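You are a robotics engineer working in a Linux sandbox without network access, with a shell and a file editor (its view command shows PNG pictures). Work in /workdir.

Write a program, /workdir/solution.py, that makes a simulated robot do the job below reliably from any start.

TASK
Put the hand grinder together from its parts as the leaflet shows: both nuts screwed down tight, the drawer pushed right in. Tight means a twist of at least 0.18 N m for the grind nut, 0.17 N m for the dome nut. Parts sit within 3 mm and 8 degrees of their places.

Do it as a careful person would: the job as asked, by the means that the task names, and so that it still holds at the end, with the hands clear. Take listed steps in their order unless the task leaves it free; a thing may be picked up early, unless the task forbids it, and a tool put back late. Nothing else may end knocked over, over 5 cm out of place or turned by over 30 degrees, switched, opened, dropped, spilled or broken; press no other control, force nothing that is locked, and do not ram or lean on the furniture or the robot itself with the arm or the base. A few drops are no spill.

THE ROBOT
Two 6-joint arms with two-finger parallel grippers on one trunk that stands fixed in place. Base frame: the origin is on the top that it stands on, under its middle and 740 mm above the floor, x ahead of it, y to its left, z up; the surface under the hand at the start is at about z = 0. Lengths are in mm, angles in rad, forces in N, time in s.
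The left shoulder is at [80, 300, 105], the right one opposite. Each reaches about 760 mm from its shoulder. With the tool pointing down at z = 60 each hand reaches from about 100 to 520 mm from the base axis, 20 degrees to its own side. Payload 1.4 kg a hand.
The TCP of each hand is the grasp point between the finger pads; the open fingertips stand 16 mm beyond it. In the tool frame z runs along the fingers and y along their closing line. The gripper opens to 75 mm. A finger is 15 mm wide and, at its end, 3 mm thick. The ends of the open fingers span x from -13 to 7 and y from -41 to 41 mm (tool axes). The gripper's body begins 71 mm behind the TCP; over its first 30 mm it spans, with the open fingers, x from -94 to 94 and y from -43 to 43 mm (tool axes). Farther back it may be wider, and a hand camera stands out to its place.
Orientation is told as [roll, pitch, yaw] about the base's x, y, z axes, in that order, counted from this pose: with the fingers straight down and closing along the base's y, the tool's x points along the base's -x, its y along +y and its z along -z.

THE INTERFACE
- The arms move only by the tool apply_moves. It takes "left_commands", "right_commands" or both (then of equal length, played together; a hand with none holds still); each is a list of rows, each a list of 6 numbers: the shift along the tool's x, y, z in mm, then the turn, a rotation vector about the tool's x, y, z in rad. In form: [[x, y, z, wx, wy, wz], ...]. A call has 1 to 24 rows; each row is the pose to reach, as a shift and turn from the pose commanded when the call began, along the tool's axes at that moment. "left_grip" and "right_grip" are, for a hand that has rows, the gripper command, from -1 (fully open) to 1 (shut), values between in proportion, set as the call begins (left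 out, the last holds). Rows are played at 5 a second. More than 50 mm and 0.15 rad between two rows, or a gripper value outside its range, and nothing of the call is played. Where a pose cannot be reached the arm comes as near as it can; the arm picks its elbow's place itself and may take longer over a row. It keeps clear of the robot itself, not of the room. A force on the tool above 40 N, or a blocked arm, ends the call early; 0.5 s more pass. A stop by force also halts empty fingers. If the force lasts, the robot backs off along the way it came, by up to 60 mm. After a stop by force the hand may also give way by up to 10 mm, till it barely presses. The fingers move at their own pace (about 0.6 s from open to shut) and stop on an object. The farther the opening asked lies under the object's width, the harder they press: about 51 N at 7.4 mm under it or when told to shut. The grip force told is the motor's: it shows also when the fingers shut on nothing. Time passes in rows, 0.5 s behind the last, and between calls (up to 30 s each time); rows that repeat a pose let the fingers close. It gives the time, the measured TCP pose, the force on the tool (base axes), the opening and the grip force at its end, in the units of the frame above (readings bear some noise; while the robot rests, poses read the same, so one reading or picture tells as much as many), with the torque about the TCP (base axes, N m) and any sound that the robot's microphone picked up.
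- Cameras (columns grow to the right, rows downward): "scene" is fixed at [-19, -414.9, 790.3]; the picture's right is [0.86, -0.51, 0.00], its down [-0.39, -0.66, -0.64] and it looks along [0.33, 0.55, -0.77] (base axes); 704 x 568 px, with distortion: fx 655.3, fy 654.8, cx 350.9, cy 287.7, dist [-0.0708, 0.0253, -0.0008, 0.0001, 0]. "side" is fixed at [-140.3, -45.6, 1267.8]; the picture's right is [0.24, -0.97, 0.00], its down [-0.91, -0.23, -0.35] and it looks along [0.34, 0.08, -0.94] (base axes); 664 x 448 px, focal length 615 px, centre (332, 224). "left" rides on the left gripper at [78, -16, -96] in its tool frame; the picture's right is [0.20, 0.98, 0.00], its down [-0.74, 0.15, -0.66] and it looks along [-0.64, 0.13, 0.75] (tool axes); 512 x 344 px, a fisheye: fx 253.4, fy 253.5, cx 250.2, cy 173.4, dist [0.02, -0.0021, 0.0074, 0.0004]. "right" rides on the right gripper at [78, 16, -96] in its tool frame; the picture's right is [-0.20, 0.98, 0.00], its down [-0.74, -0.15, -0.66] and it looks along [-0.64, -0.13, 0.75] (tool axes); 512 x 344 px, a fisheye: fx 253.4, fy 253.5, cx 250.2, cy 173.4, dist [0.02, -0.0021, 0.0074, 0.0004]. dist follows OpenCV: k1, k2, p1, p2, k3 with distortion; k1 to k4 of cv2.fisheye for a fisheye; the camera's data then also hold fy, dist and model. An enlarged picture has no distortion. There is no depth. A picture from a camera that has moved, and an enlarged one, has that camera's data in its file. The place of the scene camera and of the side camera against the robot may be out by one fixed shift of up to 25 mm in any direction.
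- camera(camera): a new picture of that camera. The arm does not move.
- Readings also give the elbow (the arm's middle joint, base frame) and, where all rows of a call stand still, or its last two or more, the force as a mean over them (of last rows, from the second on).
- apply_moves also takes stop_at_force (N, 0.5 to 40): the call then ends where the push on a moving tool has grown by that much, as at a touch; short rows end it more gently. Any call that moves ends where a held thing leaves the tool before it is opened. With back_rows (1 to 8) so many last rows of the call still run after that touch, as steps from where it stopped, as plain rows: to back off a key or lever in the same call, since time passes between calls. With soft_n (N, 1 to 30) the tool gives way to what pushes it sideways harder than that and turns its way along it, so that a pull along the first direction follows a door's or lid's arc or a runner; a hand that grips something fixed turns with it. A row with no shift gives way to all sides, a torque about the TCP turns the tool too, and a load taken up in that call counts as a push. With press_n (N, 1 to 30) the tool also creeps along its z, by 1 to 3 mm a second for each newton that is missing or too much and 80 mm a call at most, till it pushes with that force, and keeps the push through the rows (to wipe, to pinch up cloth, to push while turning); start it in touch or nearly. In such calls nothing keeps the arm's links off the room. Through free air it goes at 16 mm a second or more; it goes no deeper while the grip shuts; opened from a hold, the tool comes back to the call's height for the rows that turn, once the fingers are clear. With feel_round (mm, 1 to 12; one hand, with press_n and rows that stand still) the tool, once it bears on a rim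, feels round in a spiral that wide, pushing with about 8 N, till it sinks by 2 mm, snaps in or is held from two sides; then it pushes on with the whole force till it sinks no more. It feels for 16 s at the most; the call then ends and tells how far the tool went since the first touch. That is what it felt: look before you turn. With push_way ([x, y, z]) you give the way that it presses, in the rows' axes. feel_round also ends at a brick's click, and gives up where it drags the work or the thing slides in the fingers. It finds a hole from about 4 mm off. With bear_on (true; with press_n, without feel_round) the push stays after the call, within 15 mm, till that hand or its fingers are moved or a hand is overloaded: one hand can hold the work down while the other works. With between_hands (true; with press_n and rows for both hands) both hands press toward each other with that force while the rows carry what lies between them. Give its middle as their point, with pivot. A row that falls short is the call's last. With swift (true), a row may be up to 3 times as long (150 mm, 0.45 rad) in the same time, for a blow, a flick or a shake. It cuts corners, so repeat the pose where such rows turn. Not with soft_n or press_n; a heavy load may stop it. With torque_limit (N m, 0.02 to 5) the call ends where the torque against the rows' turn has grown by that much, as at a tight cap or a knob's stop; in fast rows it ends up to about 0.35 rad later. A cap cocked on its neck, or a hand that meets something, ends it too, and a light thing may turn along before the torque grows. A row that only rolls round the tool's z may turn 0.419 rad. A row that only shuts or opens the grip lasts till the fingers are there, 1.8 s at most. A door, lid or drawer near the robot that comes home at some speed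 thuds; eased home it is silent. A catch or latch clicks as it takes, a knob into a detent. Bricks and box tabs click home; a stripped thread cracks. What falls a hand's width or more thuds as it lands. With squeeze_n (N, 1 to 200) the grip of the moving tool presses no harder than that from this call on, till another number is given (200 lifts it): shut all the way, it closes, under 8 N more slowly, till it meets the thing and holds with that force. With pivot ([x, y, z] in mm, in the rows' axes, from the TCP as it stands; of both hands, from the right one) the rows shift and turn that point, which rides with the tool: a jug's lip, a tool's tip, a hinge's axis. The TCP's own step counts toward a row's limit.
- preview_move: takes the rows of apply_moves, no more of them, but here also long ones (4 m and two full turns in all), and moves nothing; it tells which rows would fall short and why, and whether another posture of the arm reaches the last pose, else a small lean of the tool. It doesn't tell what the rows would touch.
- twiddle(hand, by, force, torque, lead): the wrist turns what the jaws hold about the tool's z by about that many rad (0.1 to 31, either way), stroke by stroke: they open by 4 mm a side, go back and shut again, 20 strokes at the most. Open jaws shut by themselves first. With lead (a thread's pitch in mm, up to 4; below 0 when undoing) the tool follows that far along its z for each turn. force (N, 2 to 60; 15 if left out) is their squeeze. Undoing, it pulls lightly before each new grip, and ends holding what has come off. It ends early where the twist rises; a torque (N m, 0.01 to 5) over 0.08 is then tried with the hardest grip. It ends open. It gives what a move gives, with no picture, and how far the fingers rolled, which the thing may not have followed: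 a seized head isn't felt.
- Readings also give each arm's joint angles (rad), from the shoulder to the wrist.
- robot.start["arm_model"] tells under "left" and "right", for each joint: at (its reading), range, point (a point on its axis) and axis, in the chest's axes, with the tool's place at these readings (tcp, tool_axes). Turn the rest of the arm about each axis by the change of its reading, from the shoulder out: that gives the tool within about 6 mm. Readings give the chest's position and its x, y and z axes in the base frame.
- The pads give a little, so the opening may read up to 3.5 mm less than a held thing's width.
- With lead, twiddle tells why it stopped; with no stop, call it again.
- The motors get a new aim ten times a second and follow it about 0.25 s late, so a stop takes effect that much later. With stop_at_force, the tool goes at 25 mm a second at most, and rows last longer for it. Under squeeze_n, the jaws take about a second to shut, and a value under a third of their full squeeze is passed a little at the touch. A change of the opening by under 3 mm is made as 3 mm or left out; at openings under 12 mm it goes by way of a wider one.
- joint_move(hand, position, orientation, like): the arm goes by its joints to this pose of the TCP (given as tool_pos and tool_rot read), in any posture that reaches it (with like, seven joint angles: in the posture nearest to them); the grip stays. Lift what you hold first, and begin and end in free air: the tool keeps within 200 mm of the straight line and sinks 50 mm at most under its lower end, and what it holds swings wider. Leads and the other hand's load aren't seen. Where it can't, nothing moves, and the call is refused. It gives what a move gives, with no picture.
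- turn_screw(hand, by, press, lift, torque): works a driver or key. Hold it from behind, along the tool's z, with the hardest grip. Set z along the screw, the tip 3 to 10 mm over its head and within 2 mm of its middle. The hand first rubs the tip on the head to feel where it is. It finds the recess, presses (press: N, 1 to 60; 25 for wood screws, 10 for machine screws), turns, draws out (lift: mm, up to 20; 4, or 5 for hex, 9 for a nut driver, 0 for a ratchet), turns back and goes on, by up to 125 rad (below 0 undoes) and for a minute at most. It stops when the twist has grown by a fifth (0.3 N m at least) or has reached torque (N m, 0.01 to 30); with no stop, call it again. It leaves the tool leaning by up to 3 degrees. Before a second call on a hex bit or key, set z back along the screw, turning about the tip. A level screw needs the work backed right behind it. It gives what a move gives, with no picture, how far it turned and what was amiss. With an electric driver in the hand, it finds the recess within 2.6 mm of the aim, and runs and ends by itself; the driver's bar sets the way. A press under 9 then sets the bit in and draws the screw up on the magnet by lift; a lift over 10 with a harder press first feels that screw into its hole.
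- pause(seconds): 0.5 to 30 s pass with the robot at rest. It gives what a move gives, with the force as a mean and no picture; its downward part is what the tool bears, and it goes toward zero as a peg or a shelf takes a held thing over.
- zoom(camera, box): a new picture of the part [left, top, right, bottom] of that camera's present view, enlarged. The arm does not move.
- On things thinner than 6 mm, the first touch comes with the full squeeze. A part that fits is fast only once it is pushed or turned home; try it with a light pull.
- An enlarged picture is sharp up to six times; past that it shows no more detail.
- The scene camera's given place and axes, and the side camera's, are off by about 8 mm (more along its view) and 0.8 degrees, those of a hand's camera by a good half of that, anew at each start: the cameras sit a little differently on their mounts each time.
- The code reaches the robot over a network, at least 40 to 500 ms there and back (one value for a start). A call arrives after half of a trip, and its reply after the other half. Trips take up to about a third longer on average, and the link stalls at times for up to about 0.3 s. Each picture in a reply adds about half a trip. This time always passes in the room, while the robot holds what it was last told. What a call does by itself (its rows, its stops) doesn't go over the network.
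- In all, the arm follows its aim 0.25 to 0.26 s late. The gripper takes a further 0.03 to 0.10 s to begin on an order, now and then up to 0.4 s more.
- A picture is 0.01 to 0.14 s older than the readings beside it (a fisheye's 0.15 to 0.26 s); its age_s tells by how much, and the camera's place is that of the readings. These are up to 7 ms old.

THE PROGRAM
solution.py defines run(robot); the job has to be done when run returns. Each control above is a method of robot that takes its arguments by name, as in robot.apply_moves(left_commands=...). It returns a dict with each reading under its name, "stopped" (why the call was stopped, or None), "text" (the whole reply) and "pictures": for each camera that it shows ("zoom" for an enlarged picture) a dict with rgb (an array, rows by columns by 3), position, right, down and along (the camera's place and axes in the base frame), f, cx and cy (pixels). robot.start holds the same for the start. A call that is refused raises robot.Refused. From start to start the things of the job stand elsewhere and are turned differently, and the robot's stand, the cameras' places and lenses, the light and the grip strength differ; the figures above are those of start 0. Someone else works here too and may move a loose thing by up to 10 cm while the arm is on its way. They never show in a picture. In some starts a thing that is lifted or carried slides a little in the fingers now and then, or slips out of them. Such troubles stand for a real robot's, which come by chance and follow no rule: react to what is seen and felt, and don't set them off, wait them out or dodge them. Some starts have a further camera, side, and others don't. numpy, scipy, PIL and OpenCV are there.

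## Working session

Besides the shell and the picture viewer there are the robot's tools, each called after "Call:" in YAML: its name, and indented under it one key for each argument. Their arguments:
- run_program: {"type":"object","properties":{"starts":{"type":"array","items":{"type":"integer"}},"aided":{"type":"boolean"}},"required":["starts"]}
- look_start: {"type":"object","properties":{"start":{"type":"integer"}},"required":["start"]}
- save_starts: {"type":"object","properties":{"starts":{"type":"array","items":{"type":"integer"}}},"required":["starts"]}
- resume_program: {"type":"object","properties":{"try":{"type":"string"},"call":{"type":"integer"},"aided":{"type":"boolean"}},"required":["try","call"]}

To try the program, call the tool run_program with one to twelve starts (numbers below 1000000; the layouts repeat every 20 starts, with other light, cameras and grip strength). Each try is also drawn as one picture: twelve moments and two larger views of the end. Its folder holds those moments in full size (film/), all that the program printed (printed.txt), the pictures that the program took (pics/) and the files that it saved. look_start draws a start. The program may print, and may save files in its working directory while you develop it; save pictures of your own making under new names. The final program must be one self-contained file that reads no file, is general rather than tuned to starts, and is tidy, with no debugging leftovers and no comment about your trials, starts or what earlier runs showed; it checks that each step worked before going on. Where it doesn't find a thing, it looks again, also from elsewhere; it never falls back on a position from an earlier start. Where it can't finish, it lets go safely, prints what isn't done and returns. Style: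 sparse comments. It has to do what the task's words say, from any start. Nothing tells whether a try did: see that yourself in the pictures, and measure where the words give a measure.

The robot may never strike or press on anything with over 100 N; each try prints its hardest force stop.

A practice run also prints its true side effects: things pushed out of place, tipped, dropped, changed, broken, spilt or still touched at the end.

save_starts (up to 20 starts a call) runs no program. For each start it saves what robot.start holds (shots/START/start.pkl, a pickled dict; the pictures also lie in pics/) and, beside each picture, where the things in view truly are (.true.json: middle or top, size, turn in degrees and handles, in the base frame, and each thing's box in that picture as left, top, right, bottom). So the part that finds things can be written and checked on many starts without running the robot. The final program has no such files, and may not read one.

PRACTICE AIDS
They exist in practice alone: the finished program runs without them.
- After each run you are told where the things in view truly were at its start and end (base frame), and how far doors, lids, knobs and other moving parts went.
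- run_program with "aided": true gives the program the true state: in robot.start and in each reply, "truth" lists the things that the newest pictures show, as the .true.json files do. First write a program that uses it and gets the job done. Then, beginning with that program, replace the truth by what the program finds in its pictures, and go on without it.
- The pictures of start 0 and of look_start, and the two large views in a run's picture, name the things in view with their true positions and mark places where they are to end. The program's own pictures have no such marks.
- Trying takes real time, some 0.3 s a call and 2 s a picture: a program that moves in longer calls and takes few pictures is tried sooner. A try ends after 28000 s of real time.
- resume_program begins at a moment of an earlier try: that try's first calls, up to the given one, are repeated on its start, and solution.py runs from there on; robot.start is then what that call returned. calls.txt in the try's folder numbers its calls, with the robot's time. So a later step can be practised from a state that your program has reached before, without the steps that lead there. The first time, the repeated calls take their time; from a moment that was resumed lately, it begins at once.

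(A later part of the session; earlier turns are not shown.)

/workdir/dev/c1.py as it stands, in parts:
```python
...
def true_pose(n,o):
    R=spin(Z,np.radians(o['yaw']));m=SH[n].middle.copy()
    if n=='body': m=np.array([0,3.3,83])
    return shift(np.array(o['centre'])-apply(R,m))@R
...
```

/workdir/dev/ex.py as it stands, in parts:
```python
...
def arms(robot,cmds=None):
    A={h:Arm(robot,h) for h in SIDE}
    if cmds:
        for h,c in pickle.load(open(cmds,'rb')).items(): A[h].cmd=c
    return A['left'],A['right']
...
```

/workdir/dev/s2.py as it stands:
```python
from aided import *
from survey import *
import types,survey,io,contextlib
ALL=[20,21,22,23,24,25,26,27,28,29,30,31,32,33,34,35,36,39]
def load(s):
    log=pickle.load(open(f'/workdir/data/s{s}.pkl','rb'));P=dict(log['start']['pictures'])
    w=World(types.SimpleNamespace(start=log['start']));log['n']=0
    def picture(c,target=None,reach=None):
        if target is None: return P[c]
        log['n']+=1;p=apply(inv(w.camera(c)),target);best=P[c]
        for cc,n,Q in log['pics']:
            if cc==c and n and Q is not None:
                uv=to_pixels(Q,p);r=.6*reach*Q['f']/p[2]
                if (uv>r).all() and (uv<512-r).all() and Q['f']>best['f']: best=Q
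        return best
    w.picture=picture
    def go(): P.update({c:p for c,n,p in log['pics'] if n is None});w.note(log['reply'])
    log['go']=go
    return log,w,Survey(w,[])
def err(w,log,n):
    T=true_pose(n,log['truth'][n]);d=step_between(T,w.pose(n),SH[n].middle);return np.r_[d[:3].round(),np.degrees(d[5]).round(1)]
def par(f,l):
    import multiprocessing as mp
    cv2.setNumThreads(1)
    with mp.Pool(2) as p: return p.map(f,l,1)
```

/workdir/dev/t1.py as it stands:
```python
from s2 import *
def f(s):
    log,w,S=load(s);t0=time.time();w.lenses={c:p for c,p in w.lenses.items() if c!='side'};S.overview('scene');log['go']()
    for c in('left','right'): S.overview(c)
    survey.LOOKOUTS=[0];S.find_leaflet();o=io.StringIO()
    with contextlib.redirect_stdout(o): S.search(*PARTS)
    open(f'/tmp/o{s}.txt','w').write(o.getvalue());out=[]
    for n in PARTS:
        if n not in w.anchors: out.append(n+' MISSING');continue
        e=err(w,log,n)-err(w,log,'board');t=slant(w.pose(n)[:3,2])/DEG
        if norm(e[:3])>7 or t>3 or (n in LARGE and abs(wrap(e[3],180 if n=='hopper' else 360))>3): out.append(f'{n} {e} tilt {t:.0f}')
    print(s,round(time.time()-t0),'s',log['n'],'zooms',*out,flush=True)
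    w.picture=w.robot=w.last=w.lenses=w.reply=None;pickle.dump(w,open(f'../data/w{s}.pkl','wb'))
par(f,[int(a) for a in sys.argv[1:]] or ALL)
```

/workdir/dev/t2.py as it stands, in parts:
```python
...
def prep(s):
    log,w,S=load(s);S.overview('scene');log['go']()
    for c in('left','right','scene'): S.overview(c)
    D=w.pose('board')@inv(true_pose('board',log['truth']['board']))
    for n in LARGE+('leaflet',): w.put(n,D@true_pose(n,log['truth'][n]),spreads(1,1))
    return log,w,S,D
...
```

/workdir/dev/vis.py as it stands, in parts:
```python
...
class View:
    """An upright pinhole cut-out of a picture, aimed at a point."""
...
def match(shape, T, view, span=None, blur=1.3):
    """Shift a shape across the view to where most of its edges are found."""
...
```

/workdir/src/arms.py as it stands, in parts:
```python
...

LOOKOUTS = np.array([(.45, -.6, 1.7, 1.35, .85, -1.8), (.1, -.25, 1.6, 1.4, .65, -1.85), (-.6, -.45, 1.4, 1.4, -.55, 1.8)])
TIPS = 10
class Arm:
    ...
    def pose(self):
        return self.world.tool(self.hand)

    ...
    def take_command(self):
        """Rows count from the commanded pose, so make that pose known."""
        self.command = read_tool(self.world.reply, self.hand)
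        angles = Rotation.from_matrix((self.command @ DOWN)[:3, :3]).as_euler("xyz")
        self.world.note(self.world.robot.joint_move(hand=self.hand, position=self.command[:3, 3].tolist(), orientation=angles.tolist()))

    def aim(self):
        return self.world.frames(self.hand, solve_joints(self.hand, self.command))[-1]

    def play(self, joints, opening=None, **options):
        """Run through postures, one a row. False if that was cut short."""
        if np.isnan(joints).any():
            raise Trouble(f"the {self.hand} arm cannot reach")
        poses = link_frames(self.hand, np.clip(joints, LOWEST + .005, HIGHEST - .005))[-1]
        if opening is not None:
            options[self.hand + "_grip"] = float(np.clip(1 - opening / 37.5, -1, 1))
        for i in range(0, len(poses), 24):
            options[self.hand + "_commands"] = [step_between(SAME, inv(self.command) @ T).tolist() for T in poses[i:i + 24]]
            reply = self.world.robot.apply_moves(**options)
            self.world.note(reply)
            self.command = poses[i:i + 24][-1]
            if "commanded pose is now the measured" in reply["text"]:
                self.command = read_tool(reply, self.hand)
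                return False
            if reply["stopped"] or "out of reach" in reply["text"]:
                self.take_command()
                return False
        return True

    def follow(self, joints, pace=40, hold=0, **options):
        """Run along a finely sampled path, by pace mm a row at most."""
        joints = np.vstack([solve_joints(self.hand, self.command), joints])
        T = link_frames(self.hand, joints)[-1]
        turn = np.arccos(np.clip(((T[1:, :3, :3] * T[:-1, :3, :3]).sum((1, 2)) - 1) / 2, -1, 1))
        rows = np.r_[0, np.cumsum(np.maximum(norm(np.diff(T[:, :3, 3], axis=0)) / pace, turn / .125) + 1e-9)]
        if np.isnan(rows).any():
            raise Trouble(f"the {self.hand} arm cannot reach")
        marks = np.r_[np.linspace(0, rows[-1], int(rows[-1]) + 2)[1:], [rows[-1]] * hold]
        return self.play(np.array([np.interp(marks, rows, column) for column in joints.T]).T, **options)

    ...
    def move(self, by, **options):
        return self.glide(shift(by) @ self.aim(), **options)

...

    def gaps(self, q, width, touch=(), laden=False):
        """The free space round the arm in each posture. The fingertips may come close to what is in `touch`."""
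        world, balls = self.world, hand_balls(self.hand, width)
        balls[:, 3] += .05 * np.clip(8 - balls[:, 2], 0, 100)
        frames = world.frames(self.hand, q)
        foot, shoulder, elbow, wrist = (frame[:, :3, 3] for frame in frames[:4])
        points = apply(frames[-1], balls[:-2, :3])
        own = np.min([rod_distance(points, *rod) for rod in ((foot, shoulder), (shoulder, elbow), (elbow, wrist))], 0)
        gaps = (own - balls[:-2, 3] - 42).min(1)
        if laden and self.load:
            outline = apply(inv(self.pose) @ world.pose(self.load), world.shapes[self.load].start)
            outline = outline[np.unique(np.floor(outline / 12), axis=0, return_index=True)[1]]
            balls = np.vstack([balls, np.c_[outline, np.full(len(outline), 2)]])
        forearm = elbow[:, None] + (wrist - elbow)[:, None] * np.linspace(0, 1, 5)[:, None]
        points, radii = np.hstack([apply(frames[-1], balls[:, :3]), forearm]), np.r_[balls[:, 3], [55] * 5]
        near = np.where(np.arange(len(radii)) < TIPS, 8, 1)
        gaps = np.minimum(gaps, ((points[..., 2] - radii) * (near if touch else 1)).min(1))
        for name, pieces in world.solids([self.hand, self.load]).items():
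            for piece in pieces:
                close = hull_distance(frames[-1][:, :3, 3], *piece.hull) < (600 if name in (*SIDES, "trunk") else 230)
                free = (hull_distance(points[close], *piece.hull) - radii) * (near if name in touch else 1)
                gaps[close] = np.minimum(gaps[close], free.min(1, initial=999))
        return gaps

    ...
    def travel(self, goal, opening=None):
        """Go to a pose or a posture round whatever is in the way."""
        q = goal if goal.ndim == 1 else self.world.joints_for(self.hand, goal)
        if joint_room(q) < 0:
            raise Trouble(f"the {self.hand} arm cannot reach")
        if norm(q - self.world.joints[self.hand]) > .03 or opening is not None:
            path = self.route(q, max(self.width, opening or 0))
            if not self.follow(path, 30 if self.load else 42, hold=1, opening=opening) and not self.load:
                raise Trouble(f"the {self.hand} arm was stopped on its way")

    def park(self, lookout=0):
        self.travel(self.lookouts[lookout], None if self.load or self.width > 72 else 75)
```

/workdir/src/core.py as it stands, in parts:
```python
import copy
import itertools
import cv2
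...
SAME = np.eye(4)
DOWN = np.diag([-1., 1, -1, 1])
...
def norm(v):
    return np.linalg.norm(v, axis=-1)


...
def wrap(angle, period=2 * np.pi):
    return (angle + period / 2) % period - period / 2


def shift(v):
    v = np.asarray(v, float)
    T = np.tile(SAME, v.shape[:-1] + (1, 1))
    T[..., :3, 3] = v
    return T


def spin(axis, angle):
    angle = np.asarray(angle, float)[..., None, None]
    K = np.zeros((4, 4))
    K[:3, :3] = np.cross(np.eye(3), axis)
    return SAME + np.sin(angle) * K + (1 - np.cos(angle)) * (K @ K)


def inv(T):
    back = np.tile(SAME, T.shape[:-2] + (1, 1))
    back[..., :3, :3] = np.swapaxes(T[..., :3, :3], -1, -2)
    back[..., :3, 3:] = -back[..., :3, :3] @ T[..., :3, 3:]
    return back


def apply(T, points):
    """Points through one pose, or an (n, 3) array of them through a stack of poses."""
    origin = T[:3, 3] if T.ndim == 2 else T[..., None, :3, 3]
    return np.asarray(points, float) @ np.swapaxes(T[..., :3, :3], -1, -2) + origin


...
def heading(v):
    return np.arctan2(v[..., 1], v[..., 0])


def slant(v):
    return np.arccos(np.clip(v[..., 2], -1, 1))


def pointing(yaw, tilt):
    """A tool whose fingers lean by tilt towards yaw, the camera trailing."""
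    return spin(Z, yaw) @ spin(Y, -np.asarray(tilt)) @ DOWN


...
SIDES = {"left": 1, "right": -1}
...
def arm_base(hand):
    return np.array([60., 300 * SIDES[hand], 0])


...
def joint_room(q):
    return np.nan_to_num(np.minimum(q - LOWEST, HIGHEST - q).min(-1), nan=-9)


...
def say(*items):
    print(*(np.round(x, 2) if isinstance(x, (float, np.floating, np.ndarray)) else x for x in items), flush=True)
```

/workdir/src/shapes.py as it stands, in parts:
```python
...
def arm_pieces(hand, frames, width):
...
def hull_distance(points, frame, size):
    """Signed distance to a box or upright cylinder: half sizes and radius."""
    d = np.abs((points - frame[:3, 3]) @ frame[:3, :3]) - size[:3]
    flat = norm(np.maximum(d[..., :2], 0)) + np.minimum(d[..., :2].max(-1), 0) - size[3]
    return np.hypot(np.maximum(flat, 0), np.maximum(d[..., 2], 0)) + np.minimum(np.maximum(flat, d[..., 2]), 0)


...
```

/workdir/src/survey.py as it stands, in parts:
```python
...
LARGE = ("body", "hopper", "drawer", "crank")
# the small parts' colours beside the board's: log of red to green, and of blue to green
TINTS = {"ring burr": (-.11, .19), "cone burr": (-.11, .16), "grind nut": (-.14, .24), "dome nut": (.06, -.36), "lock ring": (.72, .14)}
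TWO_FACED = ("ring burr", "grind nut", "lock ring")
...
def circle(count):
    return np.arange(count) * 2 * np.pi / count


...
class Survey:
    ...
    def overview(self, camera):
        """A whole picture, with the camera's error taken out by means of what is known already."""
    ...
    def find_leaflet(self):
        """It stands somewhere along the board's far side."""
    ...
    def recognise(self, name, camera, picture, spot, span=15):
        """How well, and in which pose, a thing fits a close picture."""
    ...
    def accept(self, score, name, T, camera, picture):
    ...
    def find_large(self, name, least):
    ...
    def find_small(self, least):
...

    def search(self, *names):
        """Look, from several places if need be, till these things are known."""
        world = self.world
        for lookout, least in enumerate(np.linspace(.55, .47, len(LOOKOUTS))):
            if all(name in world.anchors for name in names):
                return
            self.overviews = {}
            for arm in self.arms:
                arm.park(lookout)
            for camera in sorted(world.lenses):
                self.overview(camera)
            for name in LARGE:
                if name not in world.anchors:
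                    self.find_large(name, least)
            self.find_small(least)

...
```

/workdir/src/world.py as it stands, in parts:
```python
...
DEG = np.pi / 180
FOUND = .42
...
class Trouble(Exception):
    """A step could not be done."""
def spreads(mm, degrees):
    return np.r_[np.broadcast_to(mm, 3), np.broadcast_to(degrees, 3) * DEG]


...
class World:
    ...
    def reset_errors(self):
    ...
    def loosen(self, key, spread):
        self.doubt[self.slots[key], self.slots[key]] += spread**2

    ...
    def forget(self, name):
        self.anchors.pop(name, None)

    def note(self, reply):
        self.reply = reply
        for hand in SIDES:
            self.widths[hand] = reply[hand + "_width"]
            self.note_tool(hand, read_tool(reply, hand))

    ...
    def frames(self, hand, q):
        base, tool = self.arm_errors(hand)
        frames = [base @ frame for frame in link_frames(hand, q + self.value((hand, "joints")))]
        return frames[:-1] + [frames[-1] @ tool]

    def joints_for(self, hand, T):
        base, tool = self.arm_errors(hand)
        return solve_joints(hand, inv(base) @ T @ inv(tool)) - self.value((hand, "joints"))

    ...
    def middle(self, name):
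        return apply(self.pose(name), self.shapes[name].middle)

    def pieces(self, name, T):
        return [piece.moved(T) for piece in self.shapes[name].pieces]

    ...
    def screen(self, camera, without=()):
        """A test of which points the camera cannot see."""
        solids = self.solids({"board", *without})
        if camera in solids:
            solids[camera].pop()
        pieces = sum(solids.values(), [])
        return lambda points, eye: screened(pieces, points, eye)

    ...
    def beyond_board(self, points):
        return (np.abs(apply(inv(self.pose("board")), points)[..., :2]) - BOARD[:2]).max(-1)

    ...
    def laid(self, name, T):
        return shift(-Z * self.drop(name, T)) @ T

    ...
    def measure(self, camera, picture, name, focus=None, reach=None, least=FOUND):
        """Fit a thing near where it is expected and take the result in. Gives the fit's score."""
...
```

```bash
cd /workdir/src && python3 - <<'E'
s=open('survey.py').read()
s=s[:s.index("    def search(self")]+'''    def park(self, lookout):
        for arm in self.arms:
            with contextlib.suppress(Trouble):
                arm.park(lookout)

    def search(self, *names):
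        """Look, from several places if need be, till these things are known."""
        world = self.world
        for lookout, least in enumerate(np.linspace(.55, .47, len(LOOKOUTS))):
            if all(name in world.anchors for name in names):
                break
            self.park(lookout)
            self.overviews = {}
            for camera in sorted(world.lenses):
                self.overview(camera)
            for name in LARGE:
                if name not in world.anchors:
                    self.find_large(name, least)
            self.find_small(least)
        return all(name in world.anchors for name in names)

    def orient(self, cameras):
        """Find the board and the leaflet afresh."""
        self.world.reset_errors()
        self.world.forget("leaflet")
        self.world.forget("board")
        self.overviews = {}
        for camera in cameras:
            self.overview(camera)
        if self.overviews:
            self.find_leaflet()
        return bool(self.overviews)

    def begin(self):
        """Raise the arms, first the one that is farther from the leaflet, and find everything."""
        fixed, raised = sorted(self.world.lenses.keys() - SIDES.keys()), []
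        far_side = self.world.pose("board")[:3, 1] if self.orient(fixed) else X
        for arm in sorted(self.arms, key=lambda arm: arm.pose[:3, 3] @ far_side):
            arm.withdraw()
            arm.park()
            raised.append(arm.hand)
            if not self.orient(raised):
                self.orient(fixed)
        for lookout in range(1, len(LOOKOUTS)):
            if not self.overviews:
                self.park(lookout)
                self.orient(raised + fixed)
        if not self.overviews:
            raise Trouble("the parts board was not found")
        self.search(*PARTS)

    def inspect(self, name, camera):
        """Look closely at a loose thing. False if it is not there any more."""
        world, shape = self.world, self.world.shapes[name]
        picture = world.picture(camera, world.middle(name), shape.radius + 20) or world.picture(camera)
        score, _, T, *_ = sight = self.recognise(name, camera, picture, world.middle(name), 20)
        turn = np.cross(world.pose(name)[:3, 2], T[:3, 2])
        if name not in TINTS:
            turn[2] = wrap(heading(T[:3, 0]) - heading(world.pose(name)[:3, 0]), np.pi * (1 if name == "hopper" else 2))
        world.loosen(name, spreads(2, 3))
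        kept = world.measure(camera, picture, name, least=max(score - .2, FOUND))
        say("inspect", name, score, kept, turn / DEG, world.surprise)
        if score > .5 and (kept < max(score - .2, FOUND) or norm(turn) > .25):
            self.accept(*sight)
        elif kept > FOUND:
            world.rest(name)
        return score > .5 or kept > FOUND
'''
open('survey.py','w').write(s)

s=open('core.py').read()
s=s.replace("import copy\n","import collections\nimport contextlib\nimport copy\n")
open('core.py','w').write(s)

s=open('arms.py').read()
s=s.replace("LOOKOUTS = np.array([(.45, -.6, 1.7, 1.35, .85, -1.8), (.1, -.25, 1.6, 1.4, .65, -1.85), (-.6, -.45, 1.4, 1.4, -.55, 1.8)])",
"""LOOKOUTS = np.array([(.45, -.6, 1.7, 1.35, .85, -1.8), (-.63, -.27, 1.66, 1.45, -.2, 1.75),
                     (-.39, -.95, 2.06, 1.43, -.58, 1.64), (-.12, -.56, 1.62, 1.43, .72, -1.84)])""")
s=s.replace('''        self.world.note(self.world.robot.joint_move(hand=self.hand, position=self.command[:3, 3].tolist(), orientation=angles.tolist()))
''','''        with contextlib.suppress(self.world.robot.Refused):
            self.world.note(self.world.robot.joint_move(hand=self.hand, position=self.command[:3, 3].tolist(), orientation=angles.tolist()))
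''')
s=s.replace('''            if "commanded pose is now''','''            if reply["stopped"]:
                say("stopped:", reply["text"][:300].split("\\nt:")[0])
            if "commanded pose is now''')
s=s.replace("def follow(self, joints, pace=40, hold=0, **options):","def follow(self, joints, pace=40, hold=0, wait=0, swing=.125, **options):")
s=s.replace('by pace mm a row at most."""','by pace mm and swing rad a row at most, with still rows before and after."""')
s=s.replace("turn / .125)","turn / swing)").replace("marks = np.r_[np.linspace(0, rows[-1]","marks = np.r_[[0] * wait, np.linspace(0, rows[-1]")
s=s.replace("def gaps(self, q, width, touch=(), laden=False):","def gaps(self, q, width, solids=None, touch=(), laden=False):")
s=s.replace('''        for name, pieces in world.solids([self.hand, self.load]).items():
            for piece in pieces:''','''        for name, pieces in (solids or world.solids([self.load])).items():
            for piece in pieces * (name != self.hand):''')
s=s.replace(" hold=1, opening=opening) and not self.load:"," hold=1, opening=opening):")
s+='''
    def withdraw(self):
        """Go a short way straight to where there is most room."""
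        ways = np.array([80 * spin(Z, a)[:3, 0] + Z * rise for a in np.arange(12) * np.pi / 6 for rise in (10, 40)])
        line = shift(ways[:, None] * np.linspace(.2, 1, 5)[:, None]) @ self.aim()
        q = self.world.joints_for(self.hand, line.reshape(-1, 4, 4))
        gaps = np.where(joint_room(q) > 0, self.gaps(np.nan_to_num(q), self.width), -999).reshape(-1, 5)
        if gaps[:, 0].max() < 60:
            self.move(ways[gaps.sum(1).argmax()])
'''
open('arms.py','w').write(s)
E
cat > planner.py <<'E'
from survey import *

# ---------------------------------------------------------------- choosing grips

# Where a part is gripped, and its seat in the body. The rest are distances out from that seat along its way:
# where it is let go, where it first has to be in line, and where it is clear of the body.
Fit = collections.namedtuple("Fit", "width contacts seat way release mouth clear")
FITS = {
    "cone burr": Fit(29.5, [(0, 0, 7)], Z * 64.5, Z, 9, 101.5, 118),
    "ring burr": Fit(44, [(0, 0, 15)], Z * 64, Z, 2.5, 14, 118),
    "hopper": Fit(20, [(0, 0, 45.5)], Z * 72, Z, 1, 63.5, 110),
    "grind nut": Fit(30, [(0, 0, 7)], Z * 124, Z, 7.5, 42, 58),
    "lock ring": Fit(20, [(0, 0, 7)], Z * 134, Z, 1.5, 32, 48),
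    "crank": Fit(22.8, [(0, 0, 9.8)], Z * 144, Z, .3, 22, 38),
    "dome nut": Fit(24, [(0, 0, 7.5)], Z * 156, Z, 7, 10, 26),
    "drawer": Fit(58.2, [(0, 28, 24), (0, 45, 24)], np.array([0, -52, 14]), -Y, 42, 88.4, 108),
}
SPARE = 16
HOVER = 45 * Z
REGRASP = 2.5
Grips = collections.namedtuple("Grips", "poses kinds widths costs")


def pinch(point, yaw, tilt, depth=3):
    """The tool with its pads on a point, depth mm back from the fingertips."""
    return shift(point) @ pointing(yaw, tilt) @ shift((-2, 0, depth - 16))


def grips_on(name):
    """All grips on a part, in its own frame. Those of one kind differ only by the part's symmetry."""
    fit, rows = FITS[name], []
    yaws = {"crank": circle(4), "drawer": circle(2) + np.pi / 2}.get(name, circle(24))
    tilts = np.arange(-180, 180, 10) if name in (*TINTS, "crank") else np.arange(-40, 61, 10)
    for point, depth, tilt in itertools.product(fit.contacts, (3, 6), tilts * DEG):
        rows.append((pinch(point, yaws, tilt, depth), fit.width, .5 * min(abs(tilt - .65), 1) + .4 * (depth < 6)))
    if name in TINTS:
        height = np.ptp(PIECES[name][0].grid[..., 2])
        rows.append((shift(Z * height / 2) @ spin(Z, yaws) @ spin(X, np.pi / 2) @ DOWN @ shift(-8 * Z), height, 1))
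    poses, widths, costs = zip(*rows)
    kinds = np.arange(len(rows) * len(yaws)) // (len(yaws) if name in TINTS else 1)
    return Grips(np.vstack(poses), kinds, np.repeat(widths, len(yaws)), np.repeat(costs, len(yaws)))


class Planner:
    def __init__(self, world, arms):
        self.world, self.arms, self.failures = world, arms, []

    def strain(self, arm, tools, way, widths, solids):
        """How awkward it is to bring the tool to each pose from out along a way; inf where it cannot be done."""
        q = self.world.joints_for(arm.hand, shift(way * np.array([[0], [.3], [1]]))[:, None] @ tools)
        room = joint_room(q).min(0)
        cost, i = np.full(len(tools), np.inf), np.flatnonzero(room > .05)
        touch = [name for name in solids if name in ("board", "body", "it") or self.world.holders.get(name) == "body"]
        others = {name: pieces for name, pieces in solids.items() if name != "it"}
        gaps = arm.gaps(q[:, i].reshape(-1, 6), widths[1], others, touch).reshape(3, -1).min(0)
        cost[i] = np.where(gaps > 2, np.maximum(22 - gaps, 0) / 20, np.inf)
        i = np.flatnonzero(cost < np.inf)
        shut = arm.gaps(q[0, i], widths[0], solids, touch)
        wide = arm.gaps(q[:, i].reshape(-1, 6), widths[1], solids, touch).reshape(3, -1).min(0)
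        cost[i] += np.where(np.minimum(shut, wide) > 0, 3 * np.maximum(.3 - room[i], 0) + .12 * np.abs(q[0, i, 4:]).sum(1), np.inf)
        for hand, T in self.failures:
            cost += 1.5 * (hand == arm.hand) * np.exp(-norm(tools[:, :3, 3] - T[:3, 3]) / 60 - norm(norm(tools[:, :3, :3] - T[:3, :3])))
        return cost

    def costs(self, arm, name, T, grips, solids, way=HOVER):
        cost, solids = grips.costs.astype(float), {**solids, "it": self.world.pieces(name, T)}
        for width in np.unique(grips.widths):
            i = (grips.widths == width) & (cost < np.inf)
            cost[i] += self.strain(arm, T @ grips.poses[i], way, (width + 3, min(width + SPARE, 75)), solids)
        return cost

    def mount_costs(self, arm, name, grips, solids, body):
        """For each grip, the cost of fitting the part, and the turn about its own axis at which that is best done."""
        fit, turns = FITS[name], circle(2 if name == "hopper" else 1)
        if name == "crank":
            # gripped across its arm, the crank droops and jams
            grips = grips._replace(costs=np.where(np.abs(grips.poses[:, 0, 1]) > .7, grips.costs, np.inf))
        place, way = body @ shift(fit.seat + fit.way * fit.release), body[:3, :3] @ fit.way * (fit.clear - fit.release)
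        costs = np.array([self.costs(arm, name, place @ spin(Z, turn), grips, solids, way) for turn in turns])
        return costs.min(0), turns[costs.argmin(0)]

    def surroundings(self, *without):
        """What stands about once the idle arm is parked."""
        world = self.world
        parked = {arm.hand: arm_pieces(arm.hand, world.frames(arm.hand, arm.lookouts[0]), 75) for arm in self.arms}
        return {**world.solids(without), **parked}

    def rests(self, name, solids):
        """Poses in which a part could be put down to be gripped anew."""
        world, shape = self.world, self.world.shapes[name]
        grid = np.array([(x, y, 25.) for x in range(160, 421, 15) for y in range(-240, 271, 15)])
        free = np.min([hull_distance(grid, *piece.hull) for key, pieces in solids.items() if key != "board" for piece in pieces], 0)
        usable = (np.abs(world.beyond_board(grid)) > shape.radius + 10) & (world.beyond_board(grid) < shape.radius + 60)
        usable &= apply(inv(world.pose("leaflet")), grid)[:, 1] < -60
        merit = np.where(usable, 4 * np.minimum(free - shape.radius, 50), -999)
        spots = {np.argmax(merit - norm(grid[:, :2] - (290, y))) for y in (-100, 0, 100)}
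        turns = spin(Z, circle(12))
        ways = [SAME, *(turns @ spin(Y, np.pi / 2))] if name in TINTS else list(turns)
        roll = world.pose(name)[2, 1]
        if name == "crank" and abs(roll) > .7:
            ways += list(turns @ spin(X, np.sign(roll) * 76 * DEG))
        return [world.laid(name, shift(grid[i] - apply(R, shape.middle)) @ R) for i in spots for R in ways]

    def by_kind(self, grips, costs):
        """The least cost of each kind of grip, for each arm."""
        return np.array([costs(arm).reshape(grips.kinds[-1] + 1, -1).min(1) for arm in self.arms])

    def detours(self, name, solids):
        """Rests, what each kind of grip costs there, and what it costs to get from each to the part's seat."""
        grips, rests = grips_on(name), self.rests(name, solids)
        goal = self.by_kind(grips, lambda arm: self.mount_costs(arm, name, grips, solids, self.world.pose("body"))[0])
        tables = np.array([self.by_kind(grips, lambda arm: self.costs(arm, name, T, grips, solids)) for T in rests])
        for _ in range(3):
            onward = (tables + goal).min((1, 2))
            goal = np.minimum(goal, (tables + onward[:, None, None]).min(0) + REGRASP)
        return rests, onward, goal

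    def choose_grip(self, name):
        """The arm, the grip and its width that lead best to the part's seat."""
        grips, solids, T = grips_on(name), self.surroundings(name), self.world.pose(name)
        here = np.array([self.costs(arm, name, T, grips, solids) for arm in self.arms])
        goal = self.by_kind(grips, lambda arm: self.mount_costs(arm, name, grips, solids, self.world.pose("body"))[0])
        total = here + goal[:, grips.kinds]
        if total.min() > REGRASP + 1.5 and here.min() < np.inf:
            total = here + self.detours(name, solids)[2][:, grips.kinds]
        if total.min() == np.inf:
            raise Trouble(f"the {name} cannot be gripped")
        side, i = np.unravel_index(total.argmin(), total.shape)
        say("grip", name, self.arms[side].hand, total.min(), here[side, i], (here + goal[:, grips.kinds]).min(), "phi", slant(-grips.poses[i][:3, 2]) / DEG,
            "tilt", slant(-(T @ grips.poses[i])[:3, 2]) / DEG, grips.widths[i])
        return self.arms[side], grips.poses[i], grips.widths[i]

    def choose_place(self, arm, name):
        """For a held part: the turn at which it can be fitted, or else a pose to put it down in."""
        turns = circle(24 if name in TINTS else 1)
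        held = spin(Z, turns) @ inv(self.world.pose(name)) @ arm.pose
        grips, solids = Grips(held, 0 * turns, 0 * turns + max(arm.width + 3, 1), 0 * turns), self.surroundings(name)
        costs, own = self.mount_costs(arm, name, grips, solids, self.world.pose("body"))
        if costs.min() < np.inf:
            return (turns + own)[costs.argmin()], None
        rests, onward, _ = self.detours(name, solids)
        costs = np.array([self.costs(arm, name, shift(Z * 1.5) @ T, grips, solids) for T in rests]) + np.minimum(onward, 99)[:, None]
        if costs.min() == np.inf:
            raise Trouble(f"there is no place for the {name}")
        rest, i = np.unravel_index(costs.argmin(), costs.shape)
        return None, rests[rest] @ spin(Z, turns[i])

    def widest_arc(self, point, tilts, widths, solids):
        """The arm, the tilt and the falling yaws of the longest turn that a hand can make about an upright axis."""
        best = (0, None, None, [])
        for arm, tilt in itertools.product(self.arms, tilts):
            yaws = heading(point - arm_base(arm.hand)) + np.linspace(1.7, -1.7, 35)
            cost = self.strain(arm, pinch(point, yaws, tilt), 8 * Z, widths, solids)
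            for good, run in itertools.groupby(range(len(yaws)), lambda i: cost[i] < 1.4):
                run = list(run)
                if good and len(run) > 4:
                    best = max(best, ((2 - cost[run]).sum(), arm, tilt, yaws[run]), key=first)
        return best[1:]

    def choose_push(self, body, solids):
        """The cost, the arm and the tool's pose in the drawer's frame for pushing on its knob."""
        fit = FITS["drawer"]
        aside, tilt = np.array(list(itertools.product(np.linspace(-.6, .6, 5), (.8, .95)))).T
        tools = shift((0, -28.2, 19)) @ pointing(np.pi / 2 + aside, tilt) @ shift((4.6, 0, -16))
        costs = [self.strain(arm, body @ shift(fit.seat) @ tools, -70 * body[:3, 1], (0, 0), solids) + np.abs(aside) for arm in self.arms]
        side, i = np.unravel_index(np.argmin(costs), np.shape(costs))
        return np.min(costs), self.arms[side], tools[i]

    def choose_turn(self):
        """How far the body has to be turned for the crank and the drawer to go on."""
        world, totals = self.world, []
        angles = np.array(sorted(range(-165, 181, 15), key=abs)) * DEG
        for angle in angles:
            body, solids, total = world.pose("body") @ spin(Z, angle), self.surroundings(*PARTS), .5 * abs(angle)
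            solids["body"] = world.pieces("body", body)
            for name, fit in FITS.items():
                if name in ("crank", "drawer"):
                    total += min(self.mount_costs(arm, name, grips_on(name), solids, body)[0].min() for arm in self.arms)
                if name != "drawer":
                    solids["body"] += world.pieces(name, body @ shift(fit.seat))
            runway = apply(body, [(x, -185, 20) for x in (-40, 40)])
            if min(hull_distance(runway, *solids[name][0].hull).min() for name in ("leaflet", "trunk")) < 10:
                total = np.inf
            totals.append(total + self.choose_push(body, solids)[0])
            if totals[0] < 3:
                break
        say("turn costs", np.array(totals))
        return angles[np.argmin(totals)]
E
cd ../dev; sed -i 's/^    survey.LOOKOUTS=\[0\];/    survey.LOOKOUTS=[0];/' t1.py; (OMP_NUM_THREADS=1 python3 t1.py 20 21 22 23 24 26 27 29 30 31 32 33 35 39 > /tmp/t1.txt 2>&1; sort /tmp/t1.txt | sed 's/  */ /g')
```

```text
20 66 s 12 zooms cone burr [ -2. 1. -34. -168.] tilt 0 ring burr [ -3. 5. -25. 11.1] tilt 27 drawer [ 1. 8. -1. 0.5] tilt 1
21 63 s 13 zooms cone burr [-1. 0. 0. 68.5] tilt 87 crank [-1. -5. 7. -0.8] tilt 0
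22 71 s 19 zooms hopper [-18. -1. -53. 180.2] tilt 0 grind nut [ 0. -1. 2. 106.7] tilt 34
23 66 s 19 zooms cone burr [ -3. 2. -1. 103.5] tilt 25 dome nut MISSING
24 72 s 18 zooms grind nut [ -1. 0. 4. -159.4] tilt 22 crank [-1. 2. 0. 1.] tilt 78 dome nut [ -3. -10. -11. -41.5] tilt 0 drawer [-13. -59. -2. 0.] tilt 6
26 58 s 12 zooms cone burr [ 1. -7. -15. 112.3] tilt 0
27 62 s 13 zooms body [ 8. -1. -0. -0.4] tilt 0 cone burr [ 5. -4. -14. -148.3] tilt 0 ring burr [ 13. 3. -0. -107.9] tilt 0 hopper [12. -5. -0. -0.9] tilt 0 lock ring [ 9. 3. -0. 107.6] tilt 0 dome nut [ 1. 2. 1. 113.5] tilt 12
29 62 s 13 zooms cone burr [ 7. 3. -11. 96.2] tilt 27 ring burr [ 5. 1. -4. -124.4] tilt 17 hopper [ -7. 5. -17. -177.1] tilt 0 grind nut [ -2. -3. -18. 3.2] tilt 10 lock ring [ 0. 0. 4. -134.8] tilt 51
30 63 s 14 zooms cone burr [ 6. 8. -21. 0.5] tilt 180 ring burr [ -1. 0. 1. -98.4] tilt 17
31 61 s 13 zooms dome nut [ 4. -2. -1. -5.7] tilt 148
32 69 s 17 zooms
33 67 s 15 zooms cone burr [ 3. 15. -10. -60.8] tilt 0 crank [-1. -1. 0. -0.7] tilt 11 drawer [ 2. -21. -1. 179.2] tilt 0
35 69 s 28 zooms cone burr [ -3. -11. -14. 106.2] tilt 0 ring burr [ 0. -4. -5. -108.7] tilt 16 hopper MISSING grind nut MISSING drawer MISSING
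39 60 s 12 zooms cone burr [ -4. -5. -17. -75.6] tilt 24
```

```bash
cd /tmp; for s in 35; do echo == $s; sed 's/np.float64//g; s/\([0-9]\.[0-9][0-9]\)[0-9]*/\1/g; s/  */ /g' o$s.txt | head -9; done; grep -h "drawer" o24.txt o33.txt; grep -h hopper o22.txt o29.txt; grep -h -e cone -e ring o20.txt | grep found
cd /workdir/dev; cat > t4.py <<'E'
from t2 import *
def f(s):
    log,w,S,D=prep(s);res=[]
    for c in SIDES:
        for n in('body',):
            w.measure(c,S.overviews.get(c),n)
    for c,n,P in log['pics']:
        if n and P is not None and log['truth'][n]['tilt']<2 and c in S.overviews:
            T=D@true_pose(n,log['truth'][n]);sh=w.shapes[n];spot=apply(T,sh.middle);sc=w.screen(c,[n]);C=w.camera(c)
            if sc(spot+sh.radius*.7*spin(Z,circle(8))[:,:3,0],C[:3,3]).sum()>0: continue
            v=View(P,C,spot,sh.radius+15,160,sc);T1=v.match(sh,T,12)[1];dbt=np.diag(spreads(30,1)**2)
            v=View(P,C,apply(T1,sh.middle),1.15*sh.radius,int(min(2.3*sh.radius*P['f']/norm(spot-C[:3,3]),400)),sc);sco,T2,_=v.fit(sh,T1,T1,dbt,(4,3,2,1.2))
            res.append((n,sco,norm(apply(T2,sh.middle)-v.eye)/norm(spot-v.eye)))
    return res
R=sum(par(f,ALL),[])
for n in PARTS:
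    a=np.array([r[1:] for r in R if r[0]==n]);print(n,len(a),np.percentile(a[:,0],[0,10,50]),(np.percentile(a[:,1],[10,50,90])-1)*100)
E
OMP_NUM_THREADS=1 python3 t4.py
```

```text
== 35
found body left 0.73 [353.71 112.06 93.05] 0.08
found crank right 0.81 [265.06 -79.96 27.95] 0.14
unsure ((0.35), 'cone burr') left [ 405.66 -125.7 17.98]
found dome nut left 0.79 [ 195.77 -137.87 19.82] 0.06
unsure ((0.51), 'ring burr') right [ 411.24 -132.09 17.98]
found lock ring right 0.74 [174.54 58.32 14.96] 0.01
found ring burr left 0.77 [239.87 105.9 15.38] 15.71
unsure ((0.40), 'cone burr') right [228.65 373.26 17.99]
unsure ((0.42), 'cone burr') right [217.07 349.98 17.99]
found drawer right 0.63 [ 346.47 -195.08   28.64] 5.71
found drawer scene 0.59 [ 402.33 -142.99   30.04] 0.24
found hopper scene 0.64 [390.03  89.03 -16.51] 0.37
found hopper scene 0.64 [528.6  176.1   18.77] 0.49
found ring burr left 0.59 [300.17 302.92  -9.63] 27.03
found lock ring left 0.84 [217.55 -71.96  14.99] 0.12
found cone burr left 0.62 [220.19 139.55 -12.58] 0.21
body 33 [0.65 0.71 0.74] [-0.58 -0.13  0.71]
cone burr 21 [0.55 0.58 0.63] [-2.15  4.14  5.51]
ring burr 23 [0.52 0.55 0.61] [-0.08  1.2   2.22]
hopper 32 [0.51 0.65 0.75] [-0.56 -0.2   1.82]
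grind nut 31 [0.44 0.51 0.57] [-3.31  1.2   3.75]
lock ring 33 [0.59 0.67 0.71] [-0.28  0.17  1.3 ]
crank 23 [0.64 0.7  0.76] [-1.37 -0.82 -0.18]
dome nut 20 [0.6  0.68 0.78] [-0.4   2.43  3.18]
drawer 34 [0.54 0.6  0.68] [0.2  0.71 1.31]
```

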